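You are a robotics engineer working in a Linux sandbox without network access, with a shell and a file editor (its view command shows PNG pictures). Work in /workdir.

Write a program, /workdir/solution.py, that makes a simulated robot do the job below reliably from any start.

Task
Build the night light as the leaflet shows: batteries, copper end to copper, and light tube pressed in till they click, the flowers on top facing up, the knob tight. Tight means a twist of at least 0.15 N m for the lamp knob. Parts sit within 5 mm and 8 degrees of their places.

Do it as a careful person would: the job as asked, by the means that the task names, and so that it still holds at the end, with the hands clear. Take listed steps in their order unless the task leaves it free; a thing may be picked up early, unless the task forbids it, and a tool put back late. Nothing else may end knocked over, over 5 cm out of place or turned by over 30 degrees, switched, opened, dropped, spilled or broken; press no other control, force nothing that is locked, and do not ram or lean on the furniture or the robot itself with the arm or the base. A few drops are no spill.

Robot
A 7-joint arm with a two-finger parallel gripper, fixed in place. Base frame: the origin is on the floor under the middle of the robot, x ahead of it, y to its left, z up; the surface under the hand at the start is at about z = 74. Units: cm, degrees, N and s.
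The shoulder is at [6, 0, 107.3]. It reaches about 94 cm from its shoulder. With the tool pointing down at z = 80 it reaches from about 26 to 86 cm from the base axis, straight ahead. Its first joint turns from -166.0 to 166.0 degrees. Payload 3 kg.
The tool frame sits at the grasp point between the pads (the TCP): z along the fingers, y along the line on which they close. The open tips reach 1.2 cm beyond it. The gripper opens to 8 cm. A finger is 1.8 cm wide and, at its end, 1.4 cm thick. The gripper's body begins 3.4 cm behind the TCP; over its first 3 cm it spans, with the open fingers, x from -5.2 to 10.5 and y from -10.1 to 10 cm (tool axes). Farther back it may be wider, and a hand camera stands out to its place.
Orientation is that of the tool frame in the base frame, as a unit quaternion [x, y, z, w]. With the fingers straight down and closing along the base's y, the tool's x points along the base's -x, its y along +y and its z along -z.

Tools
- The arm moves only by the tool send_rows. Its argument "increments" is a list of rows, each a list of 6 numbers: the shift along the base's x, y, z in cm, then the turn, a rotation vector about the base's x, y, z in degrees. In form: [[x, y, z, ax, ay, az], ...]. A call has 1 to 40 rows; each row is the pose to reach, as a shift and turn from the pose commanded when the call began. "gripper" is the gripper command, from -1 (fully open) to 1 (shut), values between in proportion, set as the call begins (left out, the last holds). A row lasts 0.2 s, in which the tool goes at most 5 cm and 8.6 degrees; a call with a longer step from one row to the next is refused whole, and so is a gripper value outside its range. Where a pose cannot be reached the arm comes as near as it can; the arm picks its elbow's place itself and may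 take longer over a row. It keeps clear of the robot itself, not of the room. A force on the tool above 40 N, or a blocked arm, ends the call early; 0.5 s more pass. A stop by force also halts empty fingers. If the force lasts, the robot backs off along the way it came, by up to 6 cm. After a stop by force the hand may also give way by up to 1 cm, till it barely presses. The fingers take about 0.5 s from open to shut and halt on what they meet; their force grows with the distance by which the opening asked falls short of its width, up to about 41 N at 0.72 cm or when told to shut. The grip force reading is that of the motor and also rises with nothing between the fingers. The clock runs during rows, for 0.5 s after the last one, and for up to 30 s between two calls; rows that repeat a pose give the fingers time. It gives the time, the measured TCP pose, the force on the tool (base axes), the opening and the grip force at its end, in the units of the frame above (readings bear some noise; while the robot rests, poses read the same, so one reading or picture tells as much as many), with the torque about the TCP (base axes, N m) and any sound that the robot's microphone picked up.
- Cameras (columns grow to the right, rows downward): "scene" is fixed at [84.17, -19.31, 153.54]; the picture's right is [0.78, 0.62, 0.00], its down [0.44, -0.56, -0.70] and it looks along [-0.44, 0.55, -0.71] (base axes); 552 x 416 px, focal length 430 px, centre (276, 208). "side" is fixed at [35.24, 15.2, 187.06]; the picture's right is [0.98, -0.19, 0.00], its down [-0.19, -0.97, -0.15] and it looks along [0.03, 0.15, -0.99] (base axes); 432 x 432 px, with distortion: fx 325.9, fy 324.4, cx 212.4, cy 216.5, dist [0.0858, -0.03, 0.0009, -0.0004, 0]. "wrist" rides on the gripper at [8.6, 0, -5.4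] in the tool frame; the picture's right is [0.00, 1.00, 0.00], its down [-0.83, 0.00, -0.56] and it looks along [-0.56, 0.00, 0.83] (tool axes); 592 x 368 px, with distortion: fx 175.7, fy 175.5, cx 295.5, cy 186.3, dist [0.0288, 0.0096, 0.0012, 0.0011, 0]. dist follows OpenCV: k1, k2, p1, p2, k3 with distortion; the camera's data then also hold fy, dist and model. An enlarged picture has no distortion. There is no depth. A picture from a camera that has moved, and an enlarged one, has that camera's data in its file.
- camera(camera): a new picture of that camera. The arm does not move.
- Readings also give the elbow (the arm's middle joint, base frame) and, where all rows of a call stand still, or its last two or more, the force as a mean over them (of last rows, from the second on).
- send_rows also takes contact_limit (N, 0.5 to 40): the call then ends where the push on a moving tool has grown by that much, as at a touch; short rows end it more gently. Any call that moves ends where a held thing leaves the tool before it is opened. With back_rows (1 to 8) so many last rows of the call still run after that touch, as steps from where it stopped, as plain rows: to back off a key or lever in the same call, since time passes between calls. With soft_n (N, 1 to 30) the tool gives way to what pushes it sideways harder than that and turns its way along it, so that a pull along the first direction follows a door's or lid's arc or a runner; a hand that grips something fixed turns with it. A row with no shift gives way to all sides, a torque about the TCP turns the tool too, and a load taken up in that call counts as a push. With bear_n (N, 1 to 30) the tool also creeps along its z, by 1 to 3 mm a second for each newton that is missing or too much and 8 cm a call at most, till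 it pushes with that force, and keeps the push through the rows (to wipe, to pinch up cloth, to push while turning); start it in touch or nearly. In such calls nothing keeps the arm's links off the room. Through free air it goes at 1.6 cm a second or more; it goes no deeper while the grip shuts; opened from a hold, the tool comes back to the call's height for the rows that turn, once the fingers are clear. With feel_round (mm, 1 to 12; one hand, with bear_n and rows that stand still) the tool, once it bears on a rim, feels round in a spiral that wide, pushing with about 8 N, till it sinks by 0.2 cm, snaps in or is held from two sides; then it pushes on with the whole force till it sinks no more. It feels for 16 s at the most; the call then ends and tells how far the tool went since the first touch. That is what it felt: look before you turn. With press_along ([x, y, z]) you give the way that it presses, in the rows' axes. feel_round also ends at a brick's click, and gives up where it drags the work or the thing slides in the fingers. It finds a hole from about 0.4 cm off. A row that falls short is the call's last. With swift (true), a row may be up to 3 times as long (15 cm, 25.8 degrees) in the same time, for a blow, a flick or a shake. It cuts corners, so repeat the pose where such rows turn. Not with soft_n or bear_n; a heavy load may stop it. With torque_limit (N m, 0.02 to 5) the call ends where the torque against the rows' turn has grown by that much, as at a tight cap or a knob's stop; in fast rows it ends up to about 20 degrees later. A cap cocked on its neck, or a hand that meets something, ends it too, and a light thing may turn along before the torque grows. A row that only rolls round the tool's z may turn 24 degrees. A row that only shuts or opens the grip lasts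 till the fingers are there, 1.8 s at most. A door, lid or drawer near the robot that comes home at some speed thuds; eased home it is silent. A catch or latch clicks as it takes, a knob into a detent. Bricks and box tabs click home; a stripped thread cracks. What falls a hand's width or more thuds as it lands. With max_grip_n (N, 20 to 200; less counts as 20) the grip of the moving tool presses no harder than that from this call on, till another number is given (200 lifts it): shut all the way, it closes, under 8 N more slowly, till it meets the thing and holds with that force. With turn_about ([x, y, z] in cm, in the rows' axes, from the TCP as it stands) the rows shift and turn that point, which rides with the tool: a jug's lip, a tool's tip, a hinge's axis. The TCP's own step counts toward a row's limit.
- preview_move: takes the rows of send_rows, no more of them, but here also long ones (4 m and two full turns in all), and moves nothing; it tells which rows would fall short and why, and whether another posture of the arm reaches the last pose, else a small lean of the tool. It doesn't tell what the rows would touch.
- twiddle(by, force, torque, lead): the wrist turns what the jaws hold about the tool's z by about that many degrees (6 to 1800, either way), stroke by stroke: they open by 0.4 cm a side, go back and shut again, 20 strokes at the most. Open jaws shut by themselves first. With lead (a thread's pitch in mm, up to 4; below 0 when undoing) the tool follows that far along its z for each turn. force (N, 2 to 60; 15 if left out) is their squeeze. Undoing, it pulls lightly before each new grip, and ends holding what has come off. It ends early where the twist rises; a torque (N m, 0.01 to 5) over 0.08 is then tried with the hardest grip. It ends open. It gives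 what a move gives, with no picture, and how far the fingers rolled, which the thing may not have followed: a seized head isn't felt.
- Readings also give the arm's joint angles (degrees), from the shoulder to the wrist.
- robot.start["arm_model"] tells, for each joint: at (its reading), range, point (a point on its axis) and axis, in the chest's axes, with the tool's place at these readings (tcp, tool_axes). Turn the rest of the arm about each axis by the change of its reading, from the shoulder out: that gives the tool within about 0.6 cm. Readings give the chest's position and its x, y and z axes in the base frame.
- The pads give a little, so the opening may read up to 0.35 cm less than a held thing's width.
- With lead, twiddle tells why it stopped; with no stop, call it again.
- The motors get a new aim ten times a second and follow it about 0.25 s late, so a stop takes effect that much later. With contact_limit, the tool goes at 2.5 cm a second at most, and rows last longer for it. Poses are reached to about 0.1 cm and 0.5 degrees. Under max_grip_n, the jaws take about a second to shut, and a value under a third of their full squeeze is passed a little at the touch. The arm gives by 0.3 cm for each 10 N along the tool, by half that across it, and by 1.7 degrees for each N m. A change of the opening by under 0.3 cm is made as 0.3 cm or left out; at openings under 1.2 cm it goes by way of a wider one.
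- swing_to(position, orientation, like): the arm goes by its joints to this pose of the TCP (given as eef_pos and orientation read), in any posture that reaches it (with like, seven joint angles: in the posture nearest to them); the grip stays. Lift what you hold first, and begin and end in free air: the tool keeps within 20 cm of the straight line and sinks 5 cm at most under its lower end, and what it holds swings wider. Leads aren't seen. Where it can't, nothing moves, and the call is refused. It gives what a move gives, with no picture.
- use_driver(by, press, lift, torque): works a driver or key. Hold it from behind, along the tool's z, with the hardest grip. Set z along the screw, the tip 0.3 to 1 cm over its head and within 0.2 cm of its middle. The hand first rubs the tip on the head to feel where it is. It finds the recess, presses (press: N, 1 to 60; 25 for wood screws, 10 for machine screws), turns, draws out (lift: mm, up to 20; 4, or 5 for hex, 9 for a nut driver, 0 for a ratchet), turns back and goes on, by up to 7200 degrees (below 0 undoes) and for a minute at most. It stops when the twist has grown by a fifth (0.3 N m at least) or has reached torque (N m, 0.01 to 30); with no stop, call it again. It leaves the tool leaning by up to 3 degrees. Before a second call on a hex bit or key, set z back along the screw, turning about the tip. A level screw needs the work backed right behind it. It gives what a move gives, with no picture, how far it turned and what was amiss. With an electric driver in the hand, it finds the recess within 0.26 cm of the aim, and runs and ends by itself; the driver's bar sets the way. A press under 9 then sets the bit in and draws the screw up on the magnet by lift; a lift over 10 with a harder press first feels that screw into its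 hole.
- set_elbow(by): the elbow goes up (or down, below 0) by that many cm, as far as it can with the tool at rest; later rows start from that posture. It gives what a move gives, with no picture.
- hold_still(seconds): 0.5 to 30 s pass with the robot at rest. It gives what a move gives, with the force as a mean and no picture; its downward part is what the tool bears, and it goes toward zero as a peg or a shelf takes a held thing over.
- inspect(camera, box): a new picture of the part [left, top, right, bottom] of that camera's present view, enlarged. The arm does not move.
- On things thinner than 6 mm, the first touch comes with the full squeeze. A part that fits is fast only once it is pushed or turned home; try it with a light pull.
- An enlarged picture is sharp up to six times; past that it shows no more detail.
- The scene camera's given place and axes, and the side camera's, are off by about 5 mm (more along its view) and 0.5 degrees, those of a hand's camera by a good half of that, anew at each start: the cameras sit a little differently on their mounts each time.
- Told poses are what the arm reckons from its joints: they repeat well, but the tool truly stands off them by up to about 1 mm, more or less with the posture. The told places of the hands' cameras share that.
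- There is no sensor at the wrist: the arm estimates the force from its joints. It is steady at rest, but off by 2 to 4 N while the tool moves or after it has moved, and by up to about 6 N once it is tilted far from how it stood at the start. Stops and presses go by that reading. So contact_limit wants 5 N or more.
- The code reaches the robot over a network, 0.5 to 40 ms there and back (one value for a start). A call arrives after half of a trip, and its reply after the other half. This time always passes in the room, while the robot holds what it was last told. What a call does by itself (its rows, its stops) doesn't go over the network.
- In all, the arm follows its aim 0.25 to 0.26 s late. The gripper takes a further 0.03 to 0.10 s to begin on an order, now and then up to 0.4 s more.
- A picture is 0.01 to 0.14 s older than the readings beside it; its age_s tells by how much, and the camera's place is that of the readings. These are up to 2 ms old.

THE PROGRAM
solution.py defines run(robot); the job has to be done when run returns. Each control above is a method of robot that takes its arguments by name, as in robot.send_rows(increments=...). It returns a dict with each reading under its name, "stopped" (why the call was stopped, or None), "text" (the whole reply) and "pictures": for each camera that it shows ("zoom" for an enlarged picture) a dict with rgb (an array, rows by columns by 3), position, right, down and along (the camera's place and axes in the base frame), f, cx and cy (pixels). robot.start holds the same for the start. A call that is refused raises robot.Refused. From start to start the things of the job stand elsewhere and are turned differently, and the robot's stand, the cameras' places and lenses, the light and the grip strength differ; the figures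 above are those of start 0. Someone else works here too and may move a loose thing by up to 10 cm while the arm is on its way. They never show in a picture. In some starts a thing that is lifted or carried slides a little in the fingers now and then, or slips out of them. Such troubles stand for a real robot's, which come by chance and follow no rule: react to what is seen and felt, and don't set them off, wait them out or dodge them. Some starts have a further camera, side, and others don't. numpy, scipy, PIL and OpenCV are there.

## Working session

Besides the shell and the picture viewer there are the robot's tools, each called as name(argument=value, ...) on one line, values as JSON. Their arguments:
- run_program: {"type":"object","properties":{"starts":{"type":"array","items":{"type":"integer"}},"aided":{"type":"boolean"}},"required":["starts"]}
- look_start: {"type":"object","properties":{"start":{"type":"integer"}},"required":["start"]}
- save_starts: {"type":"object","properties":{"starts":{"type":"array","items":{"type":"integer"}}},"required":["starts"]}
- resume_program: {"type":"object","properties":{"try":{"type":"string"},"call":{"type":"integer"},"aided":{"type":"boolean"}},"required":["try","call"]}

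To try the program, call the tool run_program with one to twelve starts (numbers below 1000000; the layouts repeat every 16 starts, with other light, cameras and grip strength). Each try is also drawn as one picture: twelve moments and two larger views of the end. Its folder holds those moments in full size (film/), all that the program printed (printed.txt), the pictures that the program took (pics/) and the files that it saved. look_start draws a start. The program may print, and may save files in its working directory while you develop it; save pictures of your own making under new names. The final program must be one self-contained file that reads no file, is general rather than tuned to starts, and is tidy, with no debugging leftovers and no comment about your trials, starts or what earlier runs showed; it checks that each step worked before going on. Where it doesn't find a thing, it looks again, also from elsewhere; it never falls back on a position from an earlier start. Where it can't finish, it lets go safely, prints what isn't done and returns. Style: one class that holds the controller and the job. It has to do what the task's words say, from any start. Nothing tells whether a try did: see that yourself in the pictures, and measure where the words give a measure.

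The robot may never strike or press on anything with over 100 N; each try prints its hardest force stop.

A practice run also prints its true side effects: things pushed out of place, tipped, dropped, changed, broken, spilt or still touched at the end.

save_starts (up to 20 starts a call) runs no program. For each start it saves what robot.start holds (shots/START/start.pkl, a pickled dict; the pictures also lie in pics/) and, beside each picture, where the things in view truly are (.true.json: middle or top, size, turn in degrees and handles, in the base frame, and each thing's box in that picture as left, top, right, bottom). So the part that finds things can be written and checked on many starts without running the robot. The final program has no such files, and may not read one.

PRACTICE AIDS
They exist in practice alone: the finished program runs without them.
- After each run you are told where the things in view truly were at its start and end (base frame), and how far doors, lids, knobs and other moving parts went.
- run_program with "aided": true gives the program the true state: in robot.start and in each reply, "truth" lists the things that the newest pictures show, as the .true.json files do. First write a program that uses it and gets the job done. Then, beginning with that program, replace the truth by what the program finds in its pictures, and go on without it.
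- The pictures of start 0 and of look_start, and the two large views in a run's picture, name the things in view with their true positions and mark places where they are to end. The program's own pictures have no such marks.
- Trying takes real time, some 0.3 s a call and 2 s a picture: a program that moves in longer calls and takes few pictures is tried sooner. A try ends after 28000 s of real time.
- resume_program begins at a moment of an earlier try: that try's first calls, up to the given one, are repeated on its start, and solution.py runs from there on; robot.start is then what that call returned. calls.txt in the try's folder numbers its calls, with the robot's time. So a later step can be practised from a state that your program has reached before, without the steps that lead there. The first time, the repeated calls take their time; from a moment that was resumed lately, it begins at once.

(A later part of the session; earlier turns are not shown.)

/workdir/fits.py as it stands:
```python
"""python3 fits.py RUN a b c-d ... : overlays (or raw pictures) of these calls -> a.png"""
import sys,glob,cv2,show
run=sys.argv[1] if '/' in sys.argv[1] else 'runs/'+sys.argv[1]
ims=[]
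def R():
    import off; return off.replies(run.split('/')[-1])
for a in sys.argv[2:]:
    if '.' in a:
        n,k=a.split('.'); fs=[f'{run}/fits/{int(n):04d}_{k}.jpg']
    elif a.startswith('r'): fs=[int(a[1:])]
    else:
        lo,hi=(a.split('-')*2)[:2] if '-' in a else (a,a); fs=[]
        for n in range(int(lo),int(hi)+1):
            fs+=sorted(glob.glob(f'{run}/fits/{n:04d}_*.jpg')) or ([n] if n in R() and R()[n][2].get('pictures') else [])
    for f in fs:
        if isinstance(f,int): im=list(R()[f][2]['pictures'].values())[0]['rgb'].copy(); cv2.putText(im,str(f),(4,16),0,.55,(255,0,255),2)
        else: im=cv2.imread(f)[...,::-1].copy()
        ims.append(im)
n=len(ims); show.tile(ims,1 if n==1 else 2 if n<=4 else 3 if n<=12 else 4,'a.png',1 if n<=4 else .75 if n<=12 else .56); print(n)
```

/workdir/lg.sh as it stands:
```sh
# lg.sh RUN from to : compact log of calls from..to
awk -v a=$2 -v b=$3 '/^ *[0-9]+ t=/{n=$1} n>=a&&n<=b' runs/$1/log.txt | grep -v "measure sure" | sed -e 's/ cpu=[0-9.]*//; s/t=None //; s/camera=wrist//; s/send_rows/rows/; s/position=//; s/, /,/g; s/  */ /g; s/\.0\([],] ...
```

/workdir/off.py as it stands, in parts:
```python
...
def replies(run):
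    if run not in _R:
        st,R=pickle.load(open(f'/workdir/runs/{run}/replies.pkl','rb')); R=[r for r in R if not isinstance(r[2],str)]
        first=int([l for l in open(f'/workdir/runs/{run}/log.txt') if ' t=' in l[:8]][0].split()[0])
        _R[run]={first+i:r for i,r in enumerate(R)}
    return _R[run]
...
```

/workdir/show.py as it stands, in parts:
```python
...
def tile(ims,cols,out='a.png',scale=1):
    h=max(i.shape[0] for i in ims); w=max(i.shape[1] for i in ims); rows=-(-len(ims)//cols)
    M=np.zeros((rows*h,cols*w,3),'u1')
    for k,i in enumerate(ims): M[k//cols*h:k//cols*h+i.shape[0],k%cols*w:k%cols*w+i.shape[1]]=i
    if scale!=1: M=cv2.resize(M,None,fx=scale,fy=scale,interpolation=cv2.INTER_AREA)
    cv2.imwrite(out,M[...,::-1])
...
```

```bash
cd /workdir; sh lg.sh 029_start42 60 125 200
```

```text
 60 inspect 
 fit0 measure score 0.76 at [81.01 21.59 75.67] axis [0.01 0. 1. ]
 remember red ring [81.01 21.59 75.67] axis [0. 0. 1.] | ERR [ 0.11 -0.11 -0.03] truth yaw 134.0 tilt 0
=== do first battery (state 60)
 61 t=60.9 rows n=1 to=[0,0,0,0,0,0] gripper=-0.67 -> p=[80.21,24,108.03] F=[-1.1,-0.7,-1.6] w=6.7 
 62 t=67.1 swing_to [27.9,61.3,85.5] like=[70,36,-0,99,4,51,37] -> p=[27.86,61.27,85.52] F=[2.3,-0.3,1.7] w=6.7 
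 63 inspect 
 fit0 measure score 0.69 at [27.57 60.35 75.19] axis [-0.53 0.82 0.2 ]
 fit1 measure score 0.69 at [27.56 60.35 75.2 ] axis [-0.54 0.82 0.21]
 remember first battery [27.56 60.35 75.2 ] axis [-0.54 0.82 0.21] | ERR [ 0.2 -0. -0.11] truth yaw 34.0 tilt 14
 64 t=68.6 rows n=2 to=[1.06,-1.28,-1.01,6.02,4.01,2.46] -> p=[28.87,60.03,84.51] F=[-0.2,0.2,1.5] w=6.7 
 65 t=69.7 rows n=3 to=[-0.67,0.12,-4.94,0.08,0.05,-0.08] -> p=[28.17,60.1,79.59] F=[0.3,-1.1,2.1] w=6.7 
 66 inspect 
 fit0 measure score 0.85 at [27.44 60.3 75.44] axis [-0.55 0.8 0.26]
 remember first battery [27.44 60.3 75.44] axis [-0.55 0.8 0.26] | ERR [ 0.07 -0.04 0.13] truth yaw 34.0 tilt 14
 67 t=70.7 rows n=1 to=[-0.27,0.04,-1.03,0.08,0.05,-0.08] -> p=[27.97,60.16,78.52] F=[-0.4,0,1] w=6.7 
 68 t=72.4 rows n=6 to=[-0.39,0.05,-2.14,0.09,0.05,0.03] contact_limit=6 -> p=[27.57,60.25,76.39] F=[-0.4,-0.4,0.8] w=6.7 
 69 t=73.8 rows n=1 to=[0,0,0,0,0,0] gripper=1.0 max_grip_n=200 -> p=[27.57,60.24,76.37] F=[-0.6,-0.5,1.1] w=5.0 
 70 t=75.3 rows n=5 to=[0,0,3,0,0,0] -> p=[27.54,60.21,79.42] F=[-0.4,-0.3,-0.9] w=5.0 
 71 t=76.0 rows n=1 to=[0,0,3,0,0,0] -> p=[27.52,60.18,82.37] F=[1.2,-0.2,0.7] w=5.0 
 72 t=78.3 swing_to [27.5,60.2,88.4] like=[64,30,5,106,9,46,29] -> p=[27.45,60.17,88.42] F=[0.7,-1.2,-0.3] w=5.0 
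 73 t=83.1 swing_to [44.5,47.9,85.1] like=[51,29,-0,114,-1,36,-147] -> p=[44.47,47.91,85.04] F=[-1.3,0.3,0.2] w=5.0 
 74 inspect 
 fit0 measure_held score 0.46 at [44.39 47.99 84.88] axis [ 0.02 -0.03 -1. ]
 fit1 measure_held score 0.61 at [44.6 48.08 84.91] axis [-0.21 -0.11 -0.97]
 held first battery moved 0.29 in_hand [-0.13 -0.02 1.06] axis [-0.07 1. -0.05] | ERR [-0. 0.13 -0.02] truth yaw -159.0 tilt 9
 75 inspect 
 fit0 measure_lamp score 0.67 at [41.41 46.65 74.07] axis [-0. 0. 1.]
 lamp ok [41.41 46.65 74.07] yaw -160.5 tilt 0.00 | ERR [ 0.01 0.05 -2.63] truth yaw -160.0 tilt 0
 76 t=86.0 rows n=2 to=[0.12,-0.27,-2.56,2.84,0.73,3.53] -> p=[44.62,47.7,82.59] F=[-0.1,-0.1,1.7] w=5.0 
 77 t=86.9 rows n=2 to=[-0.03,-0.06,-3.01,-0.3,-0.29,0.08] -> p=[44.58,47.58,79.54] F=[0.9,0,0] w=5.0 
 78 t=88.8 rows n=7 to=[0,0,-0.27,0,0,0] -> p=[44.55,47.61,79.25] F=[-0.4,-1.5,0.3] w=5.0 
 79 t=90.7 rows n=7 to=[0,0,-0.27,0,0,0] -> p=[44.63,47.59,78.98] F=[0.3,0,1.2] w=5.0 
 80 t=92.7 rows n=7 to=[0,0,-0.27,0,0,0] -> p=[44.55,47.6,78.7] F=[0.3,-0.3,0.9] w=5.0 
 81 t=94.7 rows n=7 to=[0,0,-0.27,0,0,0] -> p=[44.62,47.62,78.53] F=[0.9,-0.6,3.3] w=5.0 
 lowered True sway 0.15 left 0.85 release 0.80 entry 3.60
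 82 t=95.6 rows n=1 to=[0,0,0,0,0,0] gripper=-0.52 -> p=[44.58,47.63,78.42] F=[0.7,-0.6,1.9] w=6.1 
 83 t=96.7 rows n=3 to=[0,0,5.62,0,0,0] -> p=[44.57,47.6,84.02] F=[0.1,0.1,0.4] w=6.1 
 84 inspect 
 fit0 measure score 0.87 at [44.67 47.83 77.39] axis [ 0.4 -0.89 0.21]
 85 t=97.7 rows n=1 to=[0.03,0.02,-0.49,0.19,0.16,0.21] -> p=[44.6,47.63,83.56] F=[-0.1,-0.9,2.1] w=6.1 
 86 t=98.8 rows n=1 to=[0,0,0,0,0,0] gripper=1.0 max_grip_n=200 -> p=[44.62,47.62,83.57] F=[-1.2,0.4,1.1] w=0.0 
 87 t=99.9 rows n=3 to=[-0.02,-0,-4.04,0.22,0.06,-0.37] -> p=[44.6,47.64,79.51] F=[-1.1,0.2,1.2] w=0.0 
 88 t=100.8 rows n=2 to=[0,0,-0.25,0,0,0] -> p=[44.6,47.65,79.5] F=[-1.6,-0.7,4.5] w=0.0 
 89 t=101.7 rows n=2 to=[0,0,-0.25,0,0,0] -> p=[44.64,47.7,79.48] F=[-1.6,-1.8,9.9] w=0.0 
 90 t=102.7 rows n=2 to=[0,0,-0.25,0,0,0] -> p=[44.65,47.7,79.48] F=[-3.1,-2.9,13.8] w=0.0 
 91 t=103.5 rows n=2 to=[0,0,-0.25,0,0,0] -> p=[44.67,47.71,79.47] F=[-3.9,-4,17.7] w=0.0 
 92 t=104.5 rows n=2 to=[0,0,-0.25,0,0,0] -> p=[44.69,47.72,79.46] F=[-6.1,-6.1,24.1] w=0.0 
 93 t=105.2 rows n=1 to=[0,0,0.92,0,0,0] -> p=[44.62,47.7,79.48] F=[-0.4,-0.5,5.7] w=0.0 
 94 t=106.3 rows n=3 to=[0,0,4.57,0,0,0] -> p=[44.58,47.6,83.79] F=[-0.3,-1.6,0.1] w=0.0 
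!!! first battery it did not click
=== recover (state 94)
 95 t=107.0 rows n=1 to=[0,0,0,0,0,0] gripper=0.69 -> p=[44.58,47.6,83.79] F=[-0.2,-1.6,0.4] w=1.21 
=== do first battery (state 95)
 96 t=108.3 rows n=1 to=[0,0,0,0,0,0] gripper=-0.67 -> p=[44.59,47.6,83.79] F=[-0.2,-1.6,0.3] w=6.71 
 97 t=109.2 rows n=2 to=[-0.11,0.04,3.59,-3.49,0.68,-3.7] -> p=[44.44,47.68,87.39] F=[-0.8,-0.9,0.6] w=6.71 
 98 inspect 
 fit0 measure score 0.69 at [44.62 47.82 77.18] axis [ 0.38 -0.9 0.21]
 remember first battery [44.62 47.82 77.18] axis [ 0.38 -0.9 0.21] | ERR [-0. 0.07 0.06] truth yaw -159.0 tilt 14
 99 t=112.1 rows n=2 to=[-0.03,1.15,-0.81,-7.35,-0.74,4.46] -> p=[44.52,48.84,86.57] F=[0.9,-0.9,1.5] w=6.71 
 100 t=114.6 rows n=10 to=[-0.02,-0.64,-4.95,0.19,0.09,-0.04] contact_limit=6 -> p=[44.47,48.18,81.59] F=[0.2,0.7,2.1] w=6.71 
 101 t=115.3 rows n=1 to=[0.03,0.02,0.03,0.07,0.07,-0.04] -> p=[44.46,48.18,81.61] F=[0.2,0.7,2.1] w=6.71 
 102 inspect 
 fit0 measure score 0.81 at [44.61 47.86 77.23] axis [ 0.38 -0.9 0.21]
 remember first battery [44.61 47.86 77.23] axis [ 0.38 -0.9 0.21] | ERR [-0.01 0.11 0.11] truth yaw -159.0 tilt 14
 103 t=116.2 rows n=1 to=[0.11,-0.12,-1.25,0.07,0.07,-0.04] -> p=[44.54,48.09,80.42] F=[0.5,-0.6,1.4] w=6.71 
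 104 t=117.9 rows n=6 to=[0.06,-0.31,-2.24,-0.33,-0.25,0] contact_limit=6 -> p=[44.66,47.85,78.15] F=[2.7,0.5,2] w=6.71 
 105 t=123.5 rows n=1 to=[0,0,0,0,0,0] gripper=1.0 max_grip_n=200 -> p=[44.61,47.9,78.18] F=[-1.4,1.2,4.7] w=5.35 
 106 t=125.0 rows n=5 to=[0,0,3,0,0,0] -> p=[44.68,47.77,81.15] F=[0.2,-0.9,0.6] w=4.99 
 107 t=125.7 rows n=1 to=[0,0,3,0,0,0] -> p=[44.67,47.72,84.14] F=[0,-0.9,0.2] w=4.99 
 108 t=126.6 rows n=2 to=[-0.08,-0.03,1.03,6.9,2.14,-4.42] -> p=[44.55,47.74,85.12] F=[1,-1.4,0.7] w=4.99 
 109 inspect 
 fit0 measure_held score 0.33 at [44.55 47.88 84.97] axis [-0.02 -0.03 -1. ]
 fit1 measure_held score 0.38 at [44.4 47.8 84.8] axis [ 0.22 0.06 -0.97]
 held first battery moved None in_hand [-0.06 -0. 0.92] axis [-0. 1. -0.] | ERR [0.09 0.16 0.3 ] truth yaw -163.0 tilt 11
 110 inspect 
 fit0 measure_lamp score 0.63 at [41.44 46.37 74.06] axis [-0. -0. 1.]
 lamp ok [41.44 46.37 74.06] yaw -159.9 tilt 0.00 | ERR [ 0.04 -0.03 -2.64] truth yaw -160.0 tilt 0
 111 t=129.7 rows n=1 to=[0.01,-0.28,1.04,-0.23,-0.12,0.64] -> p=[44.54,47.42,86.22] F=[0.4,-0.3,-1.1] w=4.99 
 112 inspect 
 fit0 measure_held score 0.30 at [44.59 47.55 86.08] axis [-0.01 -0.03 -1. ]
 fit1 measure_held score 0.30 at [44.68 47.56 85.88] axis [-0.09 -0.06 -0.99]
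 held first battery moved None in_hand [-0.06 -0. 0.92] axis [-0. 1. -0.] | ERR [0.1 0.12 0.3 ] truth yaw -163.0 tilt 11
!!! first battery it does not show clearly in the fingers
=== recover (state 112)
 113 t=137.3 swing_to [32.7,34.9,108] like=[53,-19,-0,138,-0,61,-0] -> p=[32.72,34.96,108.06] F=[0.8,-0.9,-0.4] w=4.99 
 114 camera 
 115 t=139.8 swing_to [22.8,40.7,82.6] like=[68,12,-0,146,-3,25,-19] -> p=[22.71,40.69,82.64] F=[0.7,0.3,1.2] w=4.99 
 116 t=140.7 rows n=2 to=[0.07,-0.09,-3.81,0.08,0.08,-0.08] -> p=[22.78,40.58,78.85] F=[0.6,-1.1,1.8] w=4.99 
 117 t=141.6 rows n=2 to=[0,0.02,-2.92,-0.08,0.08,-0] -> p=[22.79,40.64,76.1] F=[-0.7,0.7,6.4] w=4.97 
 118 t=142.3 rows n=1 to=[-0.01,-0.04,-0.17,0,0.32,-0.01] -> p=[22.81,40.63,76.08] F=[-0.3,1.5,9.8] w=4.97 
 119 t=144.2 rows n=7 to=[0,0,-0.23,0,0,0] -> p=[22.84,40.74,75.97] F=[-2.6,-0.9,15.2] w=4.97 
 120 t=146.1 rows n=7 to=[0,0,-0.23,0,0,0] -> p=[22.87,40.77,75.94] F=[-2.1,-0.8,19.3] w=4.97 
 121 t=146.8 rows n=1 to=[0,0,0.38,0,0,0] -> p=[22.88,40.76,75.97] F=[0.1,1,9.6] w=4.97 
 lowered True sway 0.15 left 0.34 release 0.00 entry 2.00
 remember first battery [22.76 40.67 74.7 ] axis [-1. 0. 0.] | ERR [ 0.02 -0.03 -0.2 ] truth yaw 88.0 tilt 6
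 122 t=148.1 rows n=1 to=[0,0,0,0,0,0] gripper=-0.52 -> p=[22.85,40.76,75.99] F=[-0.8,0.1,1.6] w=6.07 
 123 t=149.2 rows n=3 to=[0,0,5.31,0,0,0] -> p=[22.8,40.6,80.99] F=[0.5,-0.3,0.8] w=6.07 
=== do first battery (state 123)
 124 t=150.2 rows n=1 to=[0,0,0,0,0,0] gripper=-0.67 -> p=[22.81,40.61,80.99] F=[0.4,-0.2,1] w=6.68 
 125 t=151.1 rows n=2 to=[-0.03,-0.01,3.66,3.49,-0.24,-0.08] -> p=[22.8,40.57,84.61] F=[1,0.3,-0.7] w=6.68 
```

```bash
cd /workdir; python3 fits.py 029_start42 63.0 66 74 84 102 109 r112 r59 | tail -1
```

```text
10
```

View /workdir/a.png

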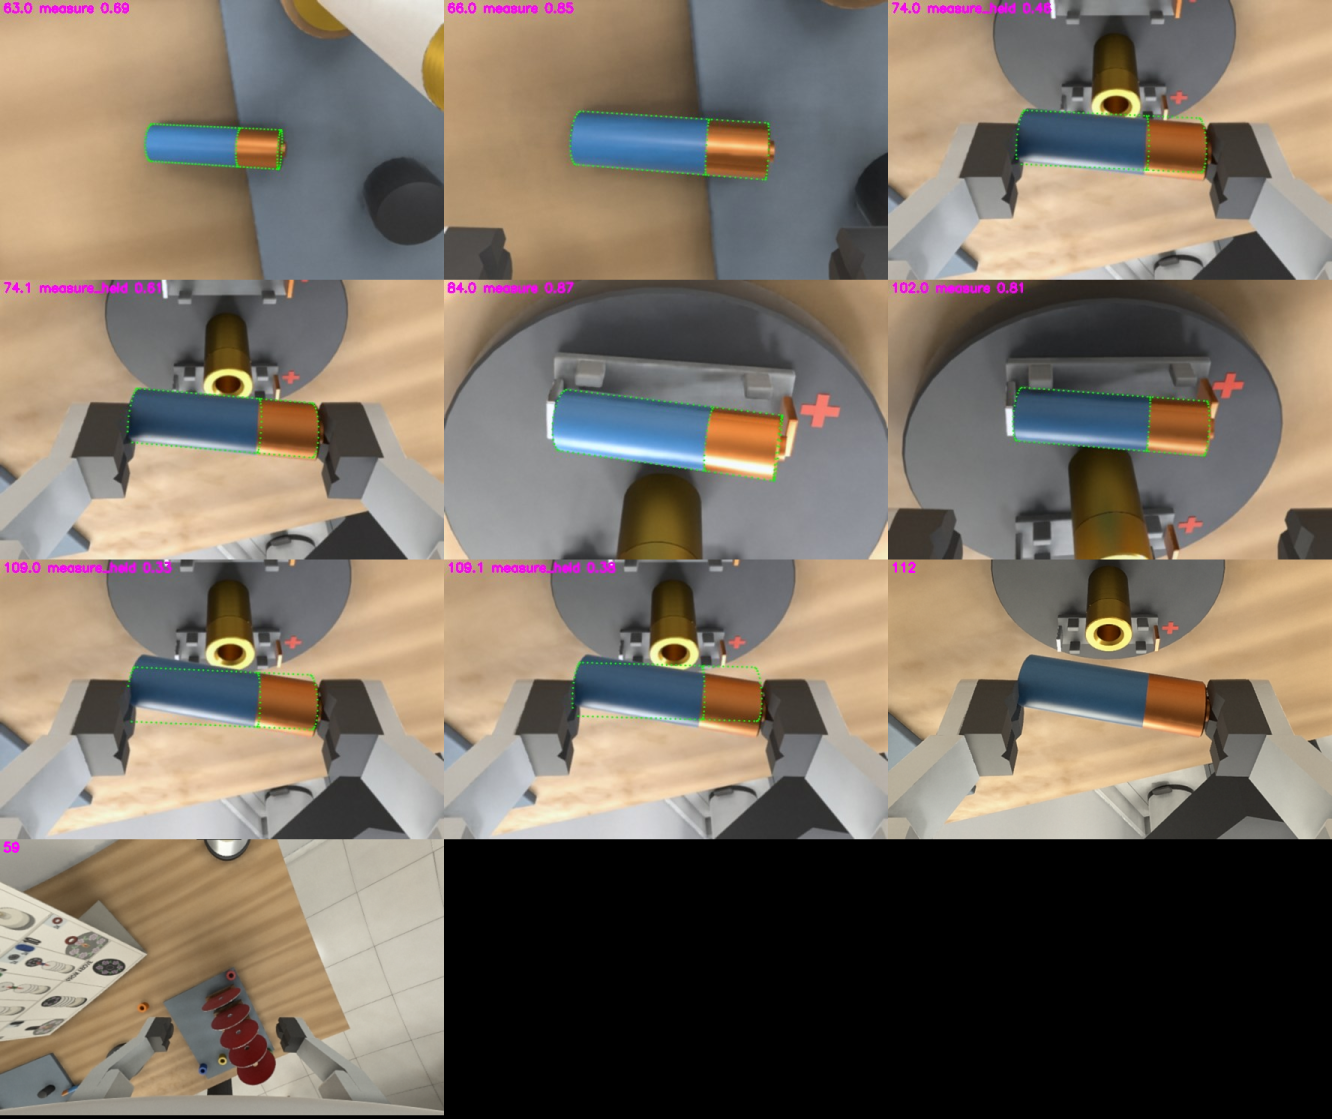

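```bash
cd /workdir; sh lg.sh 029_start41 426 432 200; echo ...; sh lg.sh 029_start41 478 546 200 | grep -v "fit[0-9]"
```

```text
 426 inspect 
 fit0 measure score 0.69 at [47.23 66.15 85.41] axis [-0. 0. -1.]
=== do green ring (state 426)
 427 t=555.8 swing_to [52,19.6,108] like=[23,-8,0,127,0,62,0] -> p=[51.91,19.55,108.01] F=[-0.2,1,-1] w=1.29 
 428 camera 
 429 t=558.6 swing_to [32.4,42.4,108] like=[58,-8,0,127,0,62,0] -> p=[32.53,42.39,108] F=[-0.8,1.4,-0.9] w=1.29 
 430 camera 
 431 t=560.7 swing_to [7.7,49.9,108] like=[88,-8,0,127,0,62,0] -> p=[7.69,49.9,107.98] F=[1.4,0.6,-2.1] w=1.29 
 432 camera 
...
 478 t=638.6 rows n=2 to=[0,0.07,-3.8,0.12,-0.05,-0.08] -> p=[65.23,25.7,90.78] F=[0.4,0,-0.4] w=0.07 
 479 t=639.4 rows n=1 to=[-0.03,-0.06,-0.87,0.05,0.1,0.01] -> p=[65.16,25.66,89.96] F=[0.9,0,0.3] w=0.07 
 480 t=641.3 rows n=7 to=[0,0,-0.31,0,0,0] -> p=[65.18,25.64,89.71] F=[0.3,-0.1,-0.4] w=0.07 
 481 t=643.3 rows n=7 to=[0,0,-0.31,0,0,0] -> p=[65.15,25.59,89.38] F=[0,1.2,-0.9] w=0.07 
 482 t=645.2 rows n=7 to=[0,0,-0.31,0,0,0] -> p=[65.15,25.66,89.08] F=[0.2,0.3,-1.2] w=0.07 
 483 t=647.1 rows n=7 to=[0,0,-0.31,0,0,0] -> p=[65.18,25.61,88.73] F=[0.3,0.2,-0.1] w=0.07 
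 484 t=649.7 rows n=10 to=[0.02,0.03,-2.82,-0.06,0.15,-0] contact_limit=6 -> p=[65.3,25.63,86.19] F=[1.1,0.2,2.5] w=0.07 
 485 t=650.5 rows n=1 to=[-0.1,0.01,0.3,-0.24,-0.27,0.02] -> p=[65.13,25.7,86.2] F=[1.2,1.4,-0.4] w=0.07 
 486 t=651.2 rows n=1 to=[0.07,-0.06,0.29,0.14,0.32,0.05] -> p=[65.23,25.6,86.53] F=[2,0,-0.3] w=0.07 
 487 t=653.1 rows n=7 to=[0,0,-0.31,0,0,0] -> p=[65.22,25.62,86.19] F=[1.1,1.1,-1.8] w=0.07 
 488 t=655.1 rows n=7 to=[0,0,-0.31,0,0,0] -> p=[65.21,25.7,86.19] F=[0.4,1.8,6.2] w=0.07 
 489 t=655.8 rows n=1 to=[-0.01,-0.06,-0.28,-0.28,-0.38,0.02] contact_limit=6 -> p=[65.19,25.74,86.18] F=[-0.9,1.4,9.8] w=0.07 
 490 t=656.6 rows n=1 to=[0.01,-0.1,0.3,-0.15,-0.06,0.01] -> p=[65.13,25.67,86.19] F=[0.1,4.2,6] w=0.07 
 491 t=657.3 rows n=1 to=[0.07,-0.03,0.29,-0.05,0.14,-0.11] -> p=[65.22,25.57,86.19] F=[-0.9,3.4,1] w=0.07 
!!! green ring the hand does not get where it should
=== recover (state 491)
 492 t=659.7 rows n=9 to=[0,0,16.19,0,0,0] -> p=[65.21,25.39,102.33] F=[0.3,0.6,-2.8] w=0.07 
 493 t=661.2 swing_to [65.2,25.6,94.6] like=[25,23,0,108,-16,47,82] -> p=[65.17,25.58,94.62] F=[-0.8,0.6,-1] w=0.07 
 494 t=662.1 rows n=2 to=[0.03,0.06,-3.81,-0.01,0,0.12] -> p=[65.22,25.73,90.89] F=[1.2,0.4,-2] w=0.07 
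 495 t=662.9 rows n=1 to=[-0.02,-0.09,-0.98,-0.01,0,0.12] -> p=[65.19,25.53,89.84] F=[-1,0.6,-0.6] w=0.07 
 496 t=663.6 rows n=1 to=[0.01,0.11,0.07,-0.07,0.02,-0.36] -> p=[65.24,25.67,89.96] F=[0.6,0.8,-1.7] w=0.07 
 497 t=665.6 rows n=7 to=[0,0,-0.31,0,0,0] -> p=[65.3,25.68,89.62] F=[0.4,1.6,-0.9] w=0.07 
 498 t=667.5 rows n=7 to=[0,0,-0.31,0,0,0] -> p=[65.25,25.73,89.32] F=[0.3,-1.4,-0.7] w=0.07 
 499 t=669.5 rows n=7 to=[0,0,-0.31,0,0,0] -> p=[65.26,25.7,88.98] F=[0.5,0,-0.7] w=0.07 
 500 t=671.4 rows n=7 to=[0,0,-0.31,0,0,0] -> p=[65.24,25.68,88.68] F=[0.4,0.3,1.1] w=0.07 
 501 t=674.0 rows n=10 to=[-0.04,-0.04,-2.77,0,-0,0.01] contact_limit=6 -> p=[65.23,25.71,86.19] F=[0.1,1.4,4.2] w=0.07 
 502 t=674.7 rows n=1 to=[-0.03,-0.07,0.3,-0.15,-0.06,0.01] -> p=[65.17,25.58,86.17] F=[1.5,1.6,-1] w=0.07 
 503 t=675.5 rows n=1 to=[0.03,0.06,0.32,0.19,0.18,0.17] -> p=[65.14,25.63,86.51] F=[0.8,1.1,-0.6] w=0.07 
 504 t=677.4 rows n=7 to=[0,0,-0.3,0,0,0] -> p=[65.21,25.56,86.27] F=[1.1,-0.7,-0.3] w=0.07 
 505 t=679.3 rows n=7 to=[0,0,-0.3,0,0,0] -> p=[65.17,25.7,86.19] F=[-0.4,1.6,3] w=0.07 
 506 t=680.4 rows n=1 to=[0.03,-0.06,-0.28,-0.02,-0.13,-0.23] contact_limit=6 -> p=[65.19,25.77,86.19] F=[0.4,1.3,-0.9] w=0.07 stopped in row 1: the force on the tool changed by as much as was asked
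 507 t=681.1 rows n=1 to=[0.01,-0.13,0.3,0.14,-0.32,-0.21] -> p=[65.16,25.57,86.46] F=[-0.4,0.8,0.4] w=0.07 
 508 t=683.1 rows n=7 to=[0,0,-0.28,0,0,0] -> p=[65.2,25.58,86.22] F=[1.3,-0.1,-1.8] w=0.07 
 509 t=685.0 rows n=7 to=[0,0,-0.28,0,0,0] -> p=[65.19,25.62,86.19] F=[0.5,1.5,4.9] w=0.07 
 510 t=685.8 rows n=1 to=[0.01,0.02,-0.28,-0.15,0.32,0.34] contact_limit=6 -> p=[65.25,25.7,86.16] F=[0.1,0.6,8.4] w=0.07 
 lowered True sway 0.15 left 0.25 release 0.00 entry 3.70
 remember flower disc [65.94 24.89 81.03] axis [-0.72 -0.7 -0. ] | ERR [ 0.04 -0.11 -0.17] truth yaw -46.0 tilt 90
 511 t=687.1 rows n=1 to=[0,0,0,0,0,0] gripper=0.69 -> p=[65.23,25.72,86.16] F=[0.2,0,-0.5] w=1.26 
 512 t=688.3 rows n=3 to=[0,0,5.34,0,0,0] -> p=[65.15,25.58,90.97] F=[-0.5,-0.4,-0.7] w=1.26 
=== do green ring (state 512)
!!! green ring there is no way to take it
=== recover (state 512)
 513 t=698.0 rows n=1 to=[0,0,0,0,0,0] gripper=0.41 -> p=[65.14,25.59,90.94] F=[-0.3,-0.4,-0.8] w=2.38 
 514 t=698.8 rows n=1 to=[0,0,0.56,0,0,0] -> p=[65.11,25.58,91.46] F=[2,-0.3,-1.3] w=2.38 
=== do green ring (state 514)
 515 t=702.0 swing_to [76.2,31.2,97.5] like=[24,48,-0,60,0,72,0] -> p=[76.12,31.25,97.51] F=[-0.6,-0.3,-0.4] w=2.38 
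 516 camera 
 517 inspect 
 remember green ring [85.65 35.62 75.58] axis [-0. -0. 1.] | ERR [ 0.05 0.12 -0.12] truth yaw -11.0 tilt 0
!!! green ring there is no way to take it
=== recover (state 517)
 518 t=711.7 rows n=1 to=[0,0,0,0,0,0] gripper=0.13 -> p=[76.12,31.25,97.52] F=[-0.6,-0.4,-0.5] w=3.46 
=== do green ring (state 518)
 519 t=713.0 swing_to [76,31.3,97.5] like=[24,48,-0,61,0,72,0] -> p=[76.04,31.35,97.51] F=[-0.4,-0.9,0.7] w=3.46 
 520 camera 
 521 inspect 
 remember green ring [85.64 35.59 75.56] axis [-0. -0. 1.] | ERR [ 0.04 0.09 -0.14] truth yaw -11.0 tilt 0
 522 t=736.9 rows n=1 to=[0,0,0,0,0,0] gripper=-0.9 -> p=[76.04,31.33,97.51] F=[-0.3,-0.9,0.7] w=7.56 
 523 t=740.9 swing_to [79.7,35.2,84.1] like=[28,57,-0,71,-42,34,-105] -> p=[79.64,35.28,84.16] F=[-0.2,-0.4,-0.2] w=7.56 
 524 inspect 
 remember green ring [85.6 35.46 75.75] axis [-0. -0. 1.] | ERR [ 0. -0.04 0.05] truth yaw -11.0 tilt 0
 525 t=763.8 rows n=1 to=[0.32,-0.21,-0.5,0.02,-0.13,-0.21] -> p=[79.98,35.08,83.63] F=[1.3,0.7,0.1] w=7.56 
 526 t=766.4 rows n=10 to=[2.61,-0.76,-4.16,-0.01,-0.13,-0.1] contact_limit=6 -> p=[82.51,34.27,79.43] F=[0.2,1.9,0.3] w=7.56 
 527 t=767.1 rows n=1 to=[0.08,0.05,0.04,-0.17,0.15,0.55] -> p=[82.68,34.35,79.47] F=[-0.4,0.4,0] w=7.56 
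 528 inspect 
 remember green ring [85.59 35.47 75.72] axis [-0. 0. 1.] | ERR [-0.01 -0.03 0.02] truth yaw -11.0 tilt 0
 529 t=768.1 rows n=1 to=[0.56,-0.22,-1.1,0.26,0.46,0.08] -> p=[83.16,34.05,78.33] F=[0.1,0.6,-0.1] w=7.56 
 530 t=769.9 rows n=6 to=[1.24,-0.25,-1.8,0.05,-0.39,-0.44] contact_limit=6 -> p=[84.46,33.82,76.63] F=[0.8,0,-0.7] w=7.56 
 531 t=771.2 rows n=1 to=[0,0,0,0,0,0] gripper=1.0 max_grip_n=200 -> p=[84.47,33.83,76.65] F=[0.8,0.3,-0.7] w=2.59 
 532 t=772.8 rows n=5 to=[0,0,3,0,0,0] -> p=[84.47,33.83,79.53] F=[1.1,0.6,-1.6] w=2.59 
 533 t=773.7 rows n=1 to=[0,0,3,0,0,0] -> p=[84.44,33.86,82.66] F=[0.5,0.4,0] w=2.59 
 534 t=776.9 swing_to [46.9,65.6,96.6] like=[58,34,-1,97,-11,16,-164] -> p=[46.8,65.69,96.55] F=[-0.4,2.3,-0.3] w=2.59 
 535 inspect 
 held green ring moved 0.11 in_hand [-0.11 -0.01 1. ] axis [ 0.55 -0. -0.84] | ERR [ 0.01 -0.09 0.07] truth yaw 51.0 tilt 0
 536 inspect 
 lamp ok [47.25 65.96 73.93] yaw -142.5 tilt 0.00 | ERR [ 0.05 -0.14 -2.77] truth yaw -144.0 tilt 0
 537 t=778.4 rows n=2 to=[0.14,-0.04,-2.88,0.61,0.04,-0.15] -> p=[46.96,65.61,93.7] F=[-1.2,1,0] w=2.59 
 538 t=779.1 rows n=1 to=[-0.02,0.04,-0.93,-0.36,-0.19,-0.06] -> p=[46.95,65.62,92.8] F=[-0.2,0.8,-0.4] w=2.59 
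 539 t=781.1 rows n=7 to=[0,0,-0.31,0,0,0] -> p=[46.95,65.66,92.47] F=[0.8,0.4,-0.7] w=2.59 
 540 t=783.0 rows n=7 to=[0,0,-0.31,0,0,0] -> p=[46.95,65.63,92.15] F=[1,2.6,-0.8] w=2.59 
 541 t=785.0 rows n=7 to=[0,0,-0.31,0,0,0] -> p=[46.93,65.68,91.8] F=[-2.2,2.1,-1.5] w=2.59 
 542 t=786.9 rows n=7 to=[0,0,-0.31,0,0,0] -> p=[46.91,65.65,91.54] F=[-1.5,1.5,0.1] w=2.59 
 543 t=790.2 rows n=14 to=[0.03,-0,-4.17,0.02,0.12,-0.02] contact_limit=6 -> p=[46.91,65.69,87.37] F=[-1,2.8,0.2] w=2.59 
 lowered True sway 0.15 left 0.13 release 0.13 entry 5.23
 544 t=791.2 rows n=1 to=[0,0,0,0,0,0] gripper=0.08 -> p=[47.02,65.61,87.36] F=[0,-0.1,-0.3] w=3.71 
 545 t=792.5 rows n=4 to=[0,0,7.81,0,0,0] -> p=[47.01,65.63,95.19] F=[-0.8,0.8,0.4] w=3.71 
 546 inspect 
=== do mirror disc 4 (state 546)
```

```bash
cd /workdir; sh lg.sh 029_start41 303 338 200; python3 fits.py 029_start41 r309 r310 r314 r315 r319 r320
```

```text
 303 t=399.1 swing_to [48.9,62.8,94.8] like=[41,49,1,85,99,80,-45] -> p=[48.87,62.77,94.83] F=[-1.7,0.1,-1.3] w=0.07 
 304 inspect 
 305 inspect 
 held mirror disc 2 moved 1.14 in_hand [1.09 0. 3.57] axis [-0. -1. -0.] | ERR [ 0.75 -2.56 0.06] truth yaw 26.0 tilt 180
 306 inspect 
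 fit0 measure_lamp score 0.64 at [47.21 66.12 74.02] axis [0. 0. 1.]
 lamp ok [47.21 66.12 74.02] yaw -142.5 tilt 0.00 | ERR [ 0.11 0.02 -2.68] truth yaw -144.0 tilt 0
 307 t=400.3 rows n=1 to=[0.95,0.76,0.98,-0.02,-0.26,-0.16] -> p=[49.82,63.53,95.66] F=[-2.5,0.6,0.2] w=0.07 
 308 inspect 
 309 inspect 
 held mirror disc 2 moved 1.12 in_hand [0.84 0. 4.66] axis [-0. -1. -0.] | ERR [ 0.47 -1.49 0.01] truth yaw 26.0 tilt 180
 310 inspect 
 fit0 measure_lamp score 0.66 at [47.17 66.07 74.04] axis [-0. 0. 1.]
 lamp ok [47.17 66.07 74.04] yaw -142.5 tilt 0.00 | ERR [ 0.07 -0.03 -2.66] truth yaw -144.0 tilt 0
 311 t=401.5 rows n=1 to=[0.29,-1.14,1.13,-0.14,0.22,-0.16] -> p=[50.05,62.35,96.86] F=[-2.6,-0.1,0.7] w=0.07 
 312 inspect 
 313 inspect 
 held mirror disc 2 moved 0.64 in_hand [0.68 0. 5.28] axis [-0. -1. -0.] | ERR [ 0.25 -0.83 0.01] truth yaw 25.0 tilt 180
 314 inspect 
 fit0 measure_lamp score 0.68 at [47.18 66.09 74.01] axis [-0. 0. 1.]
 lamp ok [47.18 66.09 74.01] yaw -142.5 tilt 0.00 | ERR [ 0.08 -0.01 -2.69] truth yaw -144.0 tilt 0
 315 t=402.9 rows n=2 to=[0.18,-0.55,-2.09,0.22,-0.2,0.49] -> p=[50.26,61.87,94.82] F=[-2,0.4,0] w=0.07 
 316 inspect 
 317 inspect 
 held mirror disc 2 moved None in_hand [0.68 0. 5.28] axis [-0. -1. -0.] | ERR [ 0.27 -0.81 0.03] truth yaw 26.0 tilt 180
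 318 inspect 
 fit0 measure_lamp score 0.63 at [47.15 66.16 73.96] axis [-0. -0. 1.]
 lamp ok [47.15 66.16 73.96] yaw -142.5 tilt 0.00 | ERR [ 0.05 0.06 -2.74] truth yaw -144.0 tilt 0
 319 t=404.1 rows n=1 to=[-0.02,-0.03,0.95,-0.16,0.29,-0.08] -> p=[50.19,61.81,95.71] F=[-2.4,0.8,-0.4] w=0.07 
 320 inspect 
 321 inspect 
 held mirror disc 2 moved None in_hand [0.68 0. 5.28] axis [-0. -1. -0.] | ERR [ 0.33 -0.9 0.05] truth yaw 26.0 tilt 180
!!! mirror disc 2 it does not show clearly in the fingers
=== recover (state 321)
 322 t=406.7 swing_to [47.3,57.7,101.7] like=[36,35,3,99,96,81,-44] -> p=[47.28,57.76,101.72] F=[-2.4,0.1,-1.3] w=0.07 
 323 t=410.8 swing_to [66.4,24.4,96.5] like=[22,24,-0,102,0,54,68] -> p=[66.43,24.36,96.42] F=[0.3,0.6,-0.7] w=0.03 
 324 t=411.7 rows n=2 to=[0.01,0.12,-3.82,-0.02,0.26,-0.07] -> p=[66.43,24.53,92.64] F=[-0.8,0.5,-0.2] w=0.03 
 325 t=412.4 rows n=1 to=[0.01,-0.05,-0.94,-0.25,-0.27,-0.07] -> p=[66.44,24.51,91.68] F=[0.8,1.4,0.2] w=0.03 
 326 t=414.4 rows n=7 to=[0,0,-0.29,0,0,0] -> p=[66.44,24.5,91.39] F=[0,-0.8,-1.1] w=0.03 
 327 t=416.3 rows n=7 to=[0,0,-0.29,0,0,0] -> p=[66.43,24.47,91.13] F=[-1,0.8,-0.2] w=0.03 
 328 t=418.3 rows n=7 to=[0,0,-0.29,0,0,0] -> p=[66.47,24.44,90.81] F=[0.9,0.1,-0.6] w=0.03 
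 329 t=420.2 rows n=7 to=[0,0,-0.29,0,0,0] -> p=[66.45,24.46,90.54] F=[-0.2,1,0.7] w=0.03 
 330 t=423.2 rows n=14 to=[-0.01,0.02,-4.04,0.25,0.02,-0.07] contact_limit=6 -> p=[66.53,24.49,87.87] F=[0.4,1.4,-0.5] w=0.03 stopped in row 12: the force on the tool changed by as much as was asked
 331 t=424.0 rows n=1 to=[-0.09,-0.01,0.3,0.25,0.02,-0.07] -> p=[66.36,24.47,88.09] F=[-0.3,0.6,-1.1] w=0.03 
 332 t=424.7 rows n=1 to=[0.08,0.01,0.08,-0.29,-0.37,0.44] -> p=[66.36,24.5,88.22] F=[0.2,0.7,-1.8] w=0.03 
 333 t=426.7 rows n=7 to=[0,0,-0.31,0,0,0] -> p=[66.43,24.5,87.92] F=[-1.6,-0.1,-1.1] w=0.03 
 334 t=428.6 rows n=7 to=[0,0,-0.31,0,0,0] -> p=[66.46,24.49,87.84] F=[-2.3,2.4,3] w=0.03 
 335 t=430.6 rows n=7 to=[0,0,-0.31,0,0,0] -> p=[66.49,24.53,87.83] F=[0,1.1,8.9] w=0.03 
 336 t=431.3 rows n=1 to=[0,0,0.43,0,0,0] -> p=[66.41,24.47,87.83] F=[0.1,1,2.8] w=0.03 
 lowered True sway 0.15 left 1.33 release 0.00 entry 4.90
 remember mirror disc 2 [65.97 24.93 81.27] axis [-0.72 -0.7 -0. ] | ERR [-0.03 0.03 0.07] truth yaw -46.0 tilt 90
 337 t=432.3 rows n=1 to=[0,0,0,0,0,0] gripper=0.69 -> p=[66.41,24.45,87.72] F=[0.5,0.8,0.2] w=1.23 
 338 t=433.2 rows n=2 to=[0,0,4,0,0,0] -> p=[66.37,24.45,91.68] F=[0.7,0.6,-1.2] w=1.23 
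=== do mirror disc 2 (state 338)Traceback (most recent call last):
  File "/workdir/fits.py", line 16, in <module>
    if isinstance(f,int): im=list(R()[f][2]['pictures'].values())[0]['rgb'].copy(); cv2.putText(im,str(f),(4,16),0,.55,(255,0,255),2)
                             ~~~~~~~~~~~~~~~~~~~~~~~~~~~~~~~~~~~~^^^
IndexError: list index out of range
```

```bash
cd /workdir; for f in runs/0[12]*/log.txt; do grep -H -B2 "slipped out" $f | grep -v "^--" | cut -c1-210; done; ls -d runs/0[12]*/log.txt | wc -l
```

```text
runs/020_start2/log.txt- 139 t=165.7 cpu=0.0 send_rows n=1 to=[0.0, 0.0, 3.0, 0.0, 0.0, 0.0] -> p=[18.92, 82.3, 84.91] F=[1.7, -1.8, -0.9] w=3.51  
runs/020_start2/log.txt- 140 t=168.1 cpu=1.1 swing_to position=[46.9, 64.8, 88.4] like=[58.0, 43.0, 0.0, 90.0, 0.0, 27.0, -0.0] -> p=[39.91, 71.74, 87.69] F=[11.1, -4.8, 2.3] w=0.0 the held thing left the tool;
runs/020_start2/log.txt:!!! cover it slipped out of the fingers
runs/021_start0/log.txt- 215 t=271.6 cpu=0.0 send_rows n=1 to=[0.13, -0.02, -0.7, -0.15, -0.18, -0.03] -> p=[48.26, 46.09, 91.38] F=[-2.0, -1.0, 2.7] w=0.02  
runs/021_start0/log.txt- 216 t=274.3 cpu=0.0 send_rows n=20 to=[-0.01, 0.05, -5.78, 0.22, 0.05, -0.05] contact_limit=6 -> p=[48.28, 46.18, 88.08] F=[-2.5, -0.8, 2.0] w=0.0 stopped in row 12: the held thing left
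runs/021_start0/log.txt:!!! mirror disc 1 it slipped out of the fingers
runs/024_start7/log.txt- 352 t=467.0 cpu=0.0 send_rows n=1 to=[0.0, 0.0, 3.0, 0.0, 0.0, 0.0] -> p=[70.9, 17.58, 82.38] F=[0.6, -2.1, -2.2] w=2.7  
runs/024_start7/log.txt- 353 t=469.1 cpu=1.1 swing_to position=[50.0, 39.8, 102.2] like=[42.0, 6.0, 0.0, 121.0, -0.0, 43.0, 0.0] -> p=[64.2, 29.83, 89.86] F=[-13.0, 17.0, 1.7] w=0.0 the held thing left the tool
runs/024_start7/log.txt:!!! green ring it slipped out of the fingers
runs/025_start1/log.txt- 144 t=191.6 cpu=0.0 send_rows n=5 to=[0.0, 0.0, 3.0, 0.0, 0.0, 0.0] -> p=[8.03, 77.97, 81.81] F=[0.6, -1.7, -0.2] w=3.55  
runs/025_start1/log.txt- 145 t=192.8 cpu=0.0 send_rows n=1 to=[0.0, 0.0, 3.0, 0.0, 0.0, 0.0] -> p=[8.01, 77.97, 84.82] F=[-0.8, -2.4, 2.0] w=0.0 stopped in row 1: the held thing left the tool; the commanded pos
runs/025_start1/log.txt:!!! cover it slipped out of the fingers
runs/029_start42/log.txt- 446 t=608.2 cpu=0.0 send_rows n=1 to=[0.0, 0.0, 3.0, 0.0, 0.0, 0.0] -> p=[59.69, 1.23, 82.3] F=[1.4, 1.5, -1.5] w=2.66  
runs/029_start42/log.txt- 447 t=610.8 cpu=0.7 swing_to position=[41.5, 46.4, 96.3] like=[53.0, 13.0, -0.0, 118.0, -0.0, 49.0, 3.0] -> p=[48.99, 38.67, 93.13] F=[1.3, 1.4, -0.1] w=0.0 the held thing left the too
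runs/029_start42/log.txt:!!! green ring it slipped out of the fingers
48
```

```bash
cd /workdir; grep -H "held .* moved" runs/02[3-9]*/log.txt | awk '{for(i=1;i<=NF;i++) if($i=="moved") m=$(i+1); if(m=="None"||m>0.5) print}' | sed 's/runs\///; s/\/log.txt: *held//; s/ truth.*//; s/  */ /g' | cut -c1-150
```

```text
023_start2 mirror disc 1 moved None in_hand [-0. -0. 3.96] axis [ 0. -1. -0.] | ERR [ 0.63 -1.76 -0. ]
023_start2 mirror disc 1 moved None in_hand [-0. -0. 3.96] axis [ 0. -1. -0.] | ERR [ 0.61 -1.75 0.05]
023_start2 mirror disc 1 moved None in_hand [ 0.01 -0. 3.95] axis [ 0. -1. -0.] | ERR [-0.04 0.07 0.01]
023_start2 mirror disc 1 moved None in_hand [ 0.01 -0. 3.95] axis [ 0. -1. -0.] | ERR [-0.08 0.06 -0.01]
023_start2 mirror disc 1 moved None in_hand [-0.03 -0. 3.87] axis [ 0. -1. 0.] | ERR [0.03 0.08 0.08]
023_start2 mirror disc 1 moved None in_hand [-0.03 -0. 3.87] axis [ 0. -1. 0.] | ERR [0.02 0.05 0. ]
023_start2 mirror disc 1 moved None in_hand [ 0.02 -0. 3.93] axis [-0. -1. -0.] | ERR [-0.14 -0.1 0.02]
023_start2 mirror disc 1 moved None in_hand [ 0.02 -0. 3.93] axis [-0. -1. -0.] | ERR [-0.09 -0.04 0.06]
023_start2 mirror disc 1 moved None in_hand [ 0.04 -0. 3.95] axis [-0. -1. 0.] | ERR [-0.11 0.16 0.04]
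023_start2 mirror disc 1 moved None in_hand [ 0.04 -0. 3.95] axis [-0. -1. 0.] | ERR [-0.08 0.1 0.07]
023_start2 mirror disc 1 moved None in_hand [0.01 0. 3.83] axis [-0. -1. 0.] | ERR [0.03 0.21 0.05]
023_start2 mirror disc 1 moved None in_hand [0.01 0. 3.83] axis [-0. -1. 0.] | ERR [ 0.02 0.27 -0.05]
023_start2 mirror disc 1 moved None in_hand [0.08 0. 3.93] axis [ 0. -1. 0.] | ERR [-0.1 0. 0.01]
023_start2 mirror disc 1 moved None in_hand [0.08 0. 3.93] axis [ 0. -1. 0.] | ERR [-0.06 0.01 -0.02]
023_start6 mirror disc 1 moved 1.28 in_hand [0.05 0. 5.22] axis [ 0. -1. 0.] | ERR [ 0.02 -0.21 0.01]
023_start6 mirror disc 2 moved 0.83 in_hand [-0.75 0. 4.2 ] axis [ 0. -1. -0.] | ERR [0.82 0.33 0.01]
023_start6 mirror disc 2 moved 0.89 in_hand [0.08 0. 3.89] axis [ 0. -1. -0.] | ERR [ 0.06 -0.01 0.07]
023_start6 mirror disc 2 moved 0.83 in_hand [-0.69 0. 4.18] axis [ 0. -1. -0.] | ERR [0.75 0.29 0.03]
023_start6 mirror disc 2 moved 1.14 in_hand [0.19 0. 3.94] axis [ 0. -1. -0.] | ERR [-0.03 -0.04 0.08]
024_start13 first battery moved 0.54 in_hand [-0.01 -0.05 1.26] axis [-0.06 1. -0.06] | ERR [0.07 0.06 0.09]
024_start13 second battery moved 0.81 in_hand [-0.03 0.01 1.68] axis [-0. -1. -0.01] | ERR [0.06 0.02 0.15]
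024_start13 mirror disc 2 moved 1.57 in_hand [-1.44 0. 4.4 ] axis [ 0. -1. 0.] | ERR [1.67 0.68 0.09]
024_start13 mirror disc 2 moved 1.7 in_hand [0.17 0. 3.82] axis [ 0. -1. 0.] | ERR [ 0.09 -0.18 0.18]
024_start13 mirror disc 2 moved 2.64 in_hand [-2.35 0. 4.64] axis [ 0. -1. 0.] | ERR [2.54 0.95 0.13]
024_start13 mirror disc 2 moved None in_hand [-2.36 0. 4.67] axis [ 0. -1. 0.] | ERR [2.51 0.96 0.11]
024_start13 mirror disc 2 moved 0.97 in_hand [-1.43 0. 4.4 ] axis [ 0. -1. 0.] | ERR [1.62 0.65 0.07]
024_start13 mirror disc 2 moved None in_hand [-1.43 0. 4.4 ] axis [ 0. -1. 0.] | ERR [1.63 0.61 0.12]
024_start13 mirror disc 3 moved 1.62 in_hand [-1.5 0. 4.41] axis [-0. -1. 0.] | ERR [1.62 0.67 0.15]
024_start13 mirror disc 3 moved 1.7 in_hand [0.09 0. 3.81] axis [-0. -1. 0.] | ERR [ 0.17 -0.14 0.13]
024_start2 mirror disc 3 moved None in_hand [ 0.03 -0. 3.94] axis [-0. -1. 0.] | ERR [-0.05 0.17 -0.03]
025_start13 tube moved 1.64 in_hand [ 0.28 -0.02 -0.97] axis [-0. -0.01 -1. ] | ERR [-0.08 -0.24 0.66]
025_start13 tube moved 1.13 in_hand [ 0.83 -0. 0.02] axis [ 0.09 -0. -1. ] | ERR [-0.18 -0.12 -0.35]
025_start13 mirror disc 1 moved None in_hand [ 0.07 -0. 3.85] axis [-0. -1. -0.] | ERR [ 0.43 -2.59 0.17]
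025_start13 mirror disc 1 moved 0.78 in_hand [0.76 0. 3.49] axis [-0. -1. -0.] | ERR [-0.2 -2.99 0.15]
025_start13 mirror disc 1 moved 1.21 in_hand [0.58 0. 4.68] axis [-0. -1. -0.] | ERR [-0.13 -1.82 0.18]
025_start13 mirror disc 1 moved 0.72 in_hand [0.37 0. 5.37] axis [-0. -1. -0.] | ERR [ 0.05 -1.06 0.18]
025_start13 mirror disc 1 moved None in_hand [0.37 0. 5.37] axis [-0. -1. -0.] | ERR [ 0.06 -1.12 0.17]
025_start13 mirror disc 4 moved None in_hand [0.01 0. 3.89] axis [-0. -1. 0.] | ERR [ 0.2 -0.08 0.16]
025_start3 mirror disc 3 moved None in_hand [-0.01 0. 3.89] axis [ 0. -1. 0.] | ERR [ 0.27 -1.4 -0.02]
025_start3 mirror disc 3 moved 1.53 in_hand [0.09 0. 5.41] axis [ 0. -1. 0.] | ERR [ 0.1 0.15 -0.06]
025_start3 mirror disc 3 moved None in_hand [0.09 0. 5.41] axis [ 0. -1. 0.] | ERR [0.1 0.1 0. ]
029_start41 mirror disc 2 moved 1.14 in_hand [1.09 0. 3.57] axis [-0. -1. -0.] | ERR [ 0.75 -2.56 0.06]
029_start41 mirror disc 2 moved 1.12 in_hand [0.84 0. 4.66] axis [-0. -1. -0.] | ERR [ 0.47 -1.49 0.01]
029_start41 mirror disc 2 moved 0.64 in_hand [0.68 0. 5.28] axis [-0. -1. -0.] | ERR [ 0.25 -0.83 0.01]
029_start41 mirror disc 2 moved None in_hand [0.68 0. 5.28] axis [-0. -1. -0.] | ERR [ 0.27 -0.81 0.03]
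029_start41 mirror disc 2 moved None in_hand [0.68 0. 5.28] axis [-0. -1. -0.] | ERR [ 0.33 -0.9 0.05]
029_start42 first battery moved None in_hand [-0.06 -0. 0.92] axis [-0. 1. -0.] | ERR [0.09 0.16 0.3 ]
029_start42 first battery moved None in_hand [-0.06 -0. 0.92] axis [-0. 1. -0.] | ERR [0.1 0.12 0.3 ]
```

```bash
cd /workdir; grep -n "=== do flower" -A40 runs/029_start47/log.txt | grep -n "inspect\|held\|gripper" | cut -c1-160; python3 - <<'E'
import off,show
R=off.replies('029_start47')
ns=[n for n in R if R[n][2].get('pictures') and 418<=n<=450]
print(ns)
show.tile([list(R[n][2]['pictures'].values())[0]['rgb'] for n in ns[:9]],3,'a.png',.75)
E
```

```text
2:704- 420 t=518.4 cpu=0.9 send_rows n=1 to=[0, 0, 0, 0, 0, 0] gripper=0.52 -> p=[51.21, 52.44, 95.25] F=[0.0, 1.5, 0.3] w=1.92  
4:706- 422 t=None cpu=0.0 inspect camera=wrist box=[251.0, 82.0, 511.0, 243.0]
10:712- 425 t=None cpu=0.0 inspect camera=wrist box=[171.0, 99.0, 417.0, 252.0]
16:718- 428 t=528.1 cpu=0.0 send_rows n=1 to=[0, 0, 0, 0, 0, 0] gripper=1.0 max_grip_n=200 -> p=[82.3, 22.96, 86.11] F=[1.2, 0.5, 0.0] w=0.07  
21:723- 433 t=None cpu=0.0 inspect camera=wrist box=[223.0, 248.0, 364.0, 335.0]
22:724- 434 t=None cpu=0.0 inspect camera=wrist box=[229.0, 77.0, 357.0, 157.0]
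23:725-     held flower disc moved 0.12 in_hand [-0.08  0.    5.16] axis [-0. -1. -0.] | ERR [ 0.06 -0.04  0.05] truth yaw 102.0 tilt 0
24:726- 435 t=None cpu=0.0 inspect camera=wrist box=[223.0, 111.0, 512.0, 291.0]
34:736- 442 t=547.2 cpu=0.0 send_rows n=1 to=[0, 0, 0, 0, 0, 0] gripper=0.69 -> p=[46.52, 50.07, 89.81] F=[-0.6, -1.0, 0.5] w=1.27  
37:739- 445 t=None cpu=0.0 inspect camera=wrist box=[209.0, 86.0, 487.0, 259.0]
41:743- 446 t=552.0 cpu=1.1 send_rows n=1 to=[0, 0, 0, 0, 0, 0] gripper=-0.2 -> p=[42.75, 48.18, 94.59] F=[-1.8, -0.4, 0.5] w=4.78  
[419, 422, 425, 433, 434, 435, 445, 449]
```

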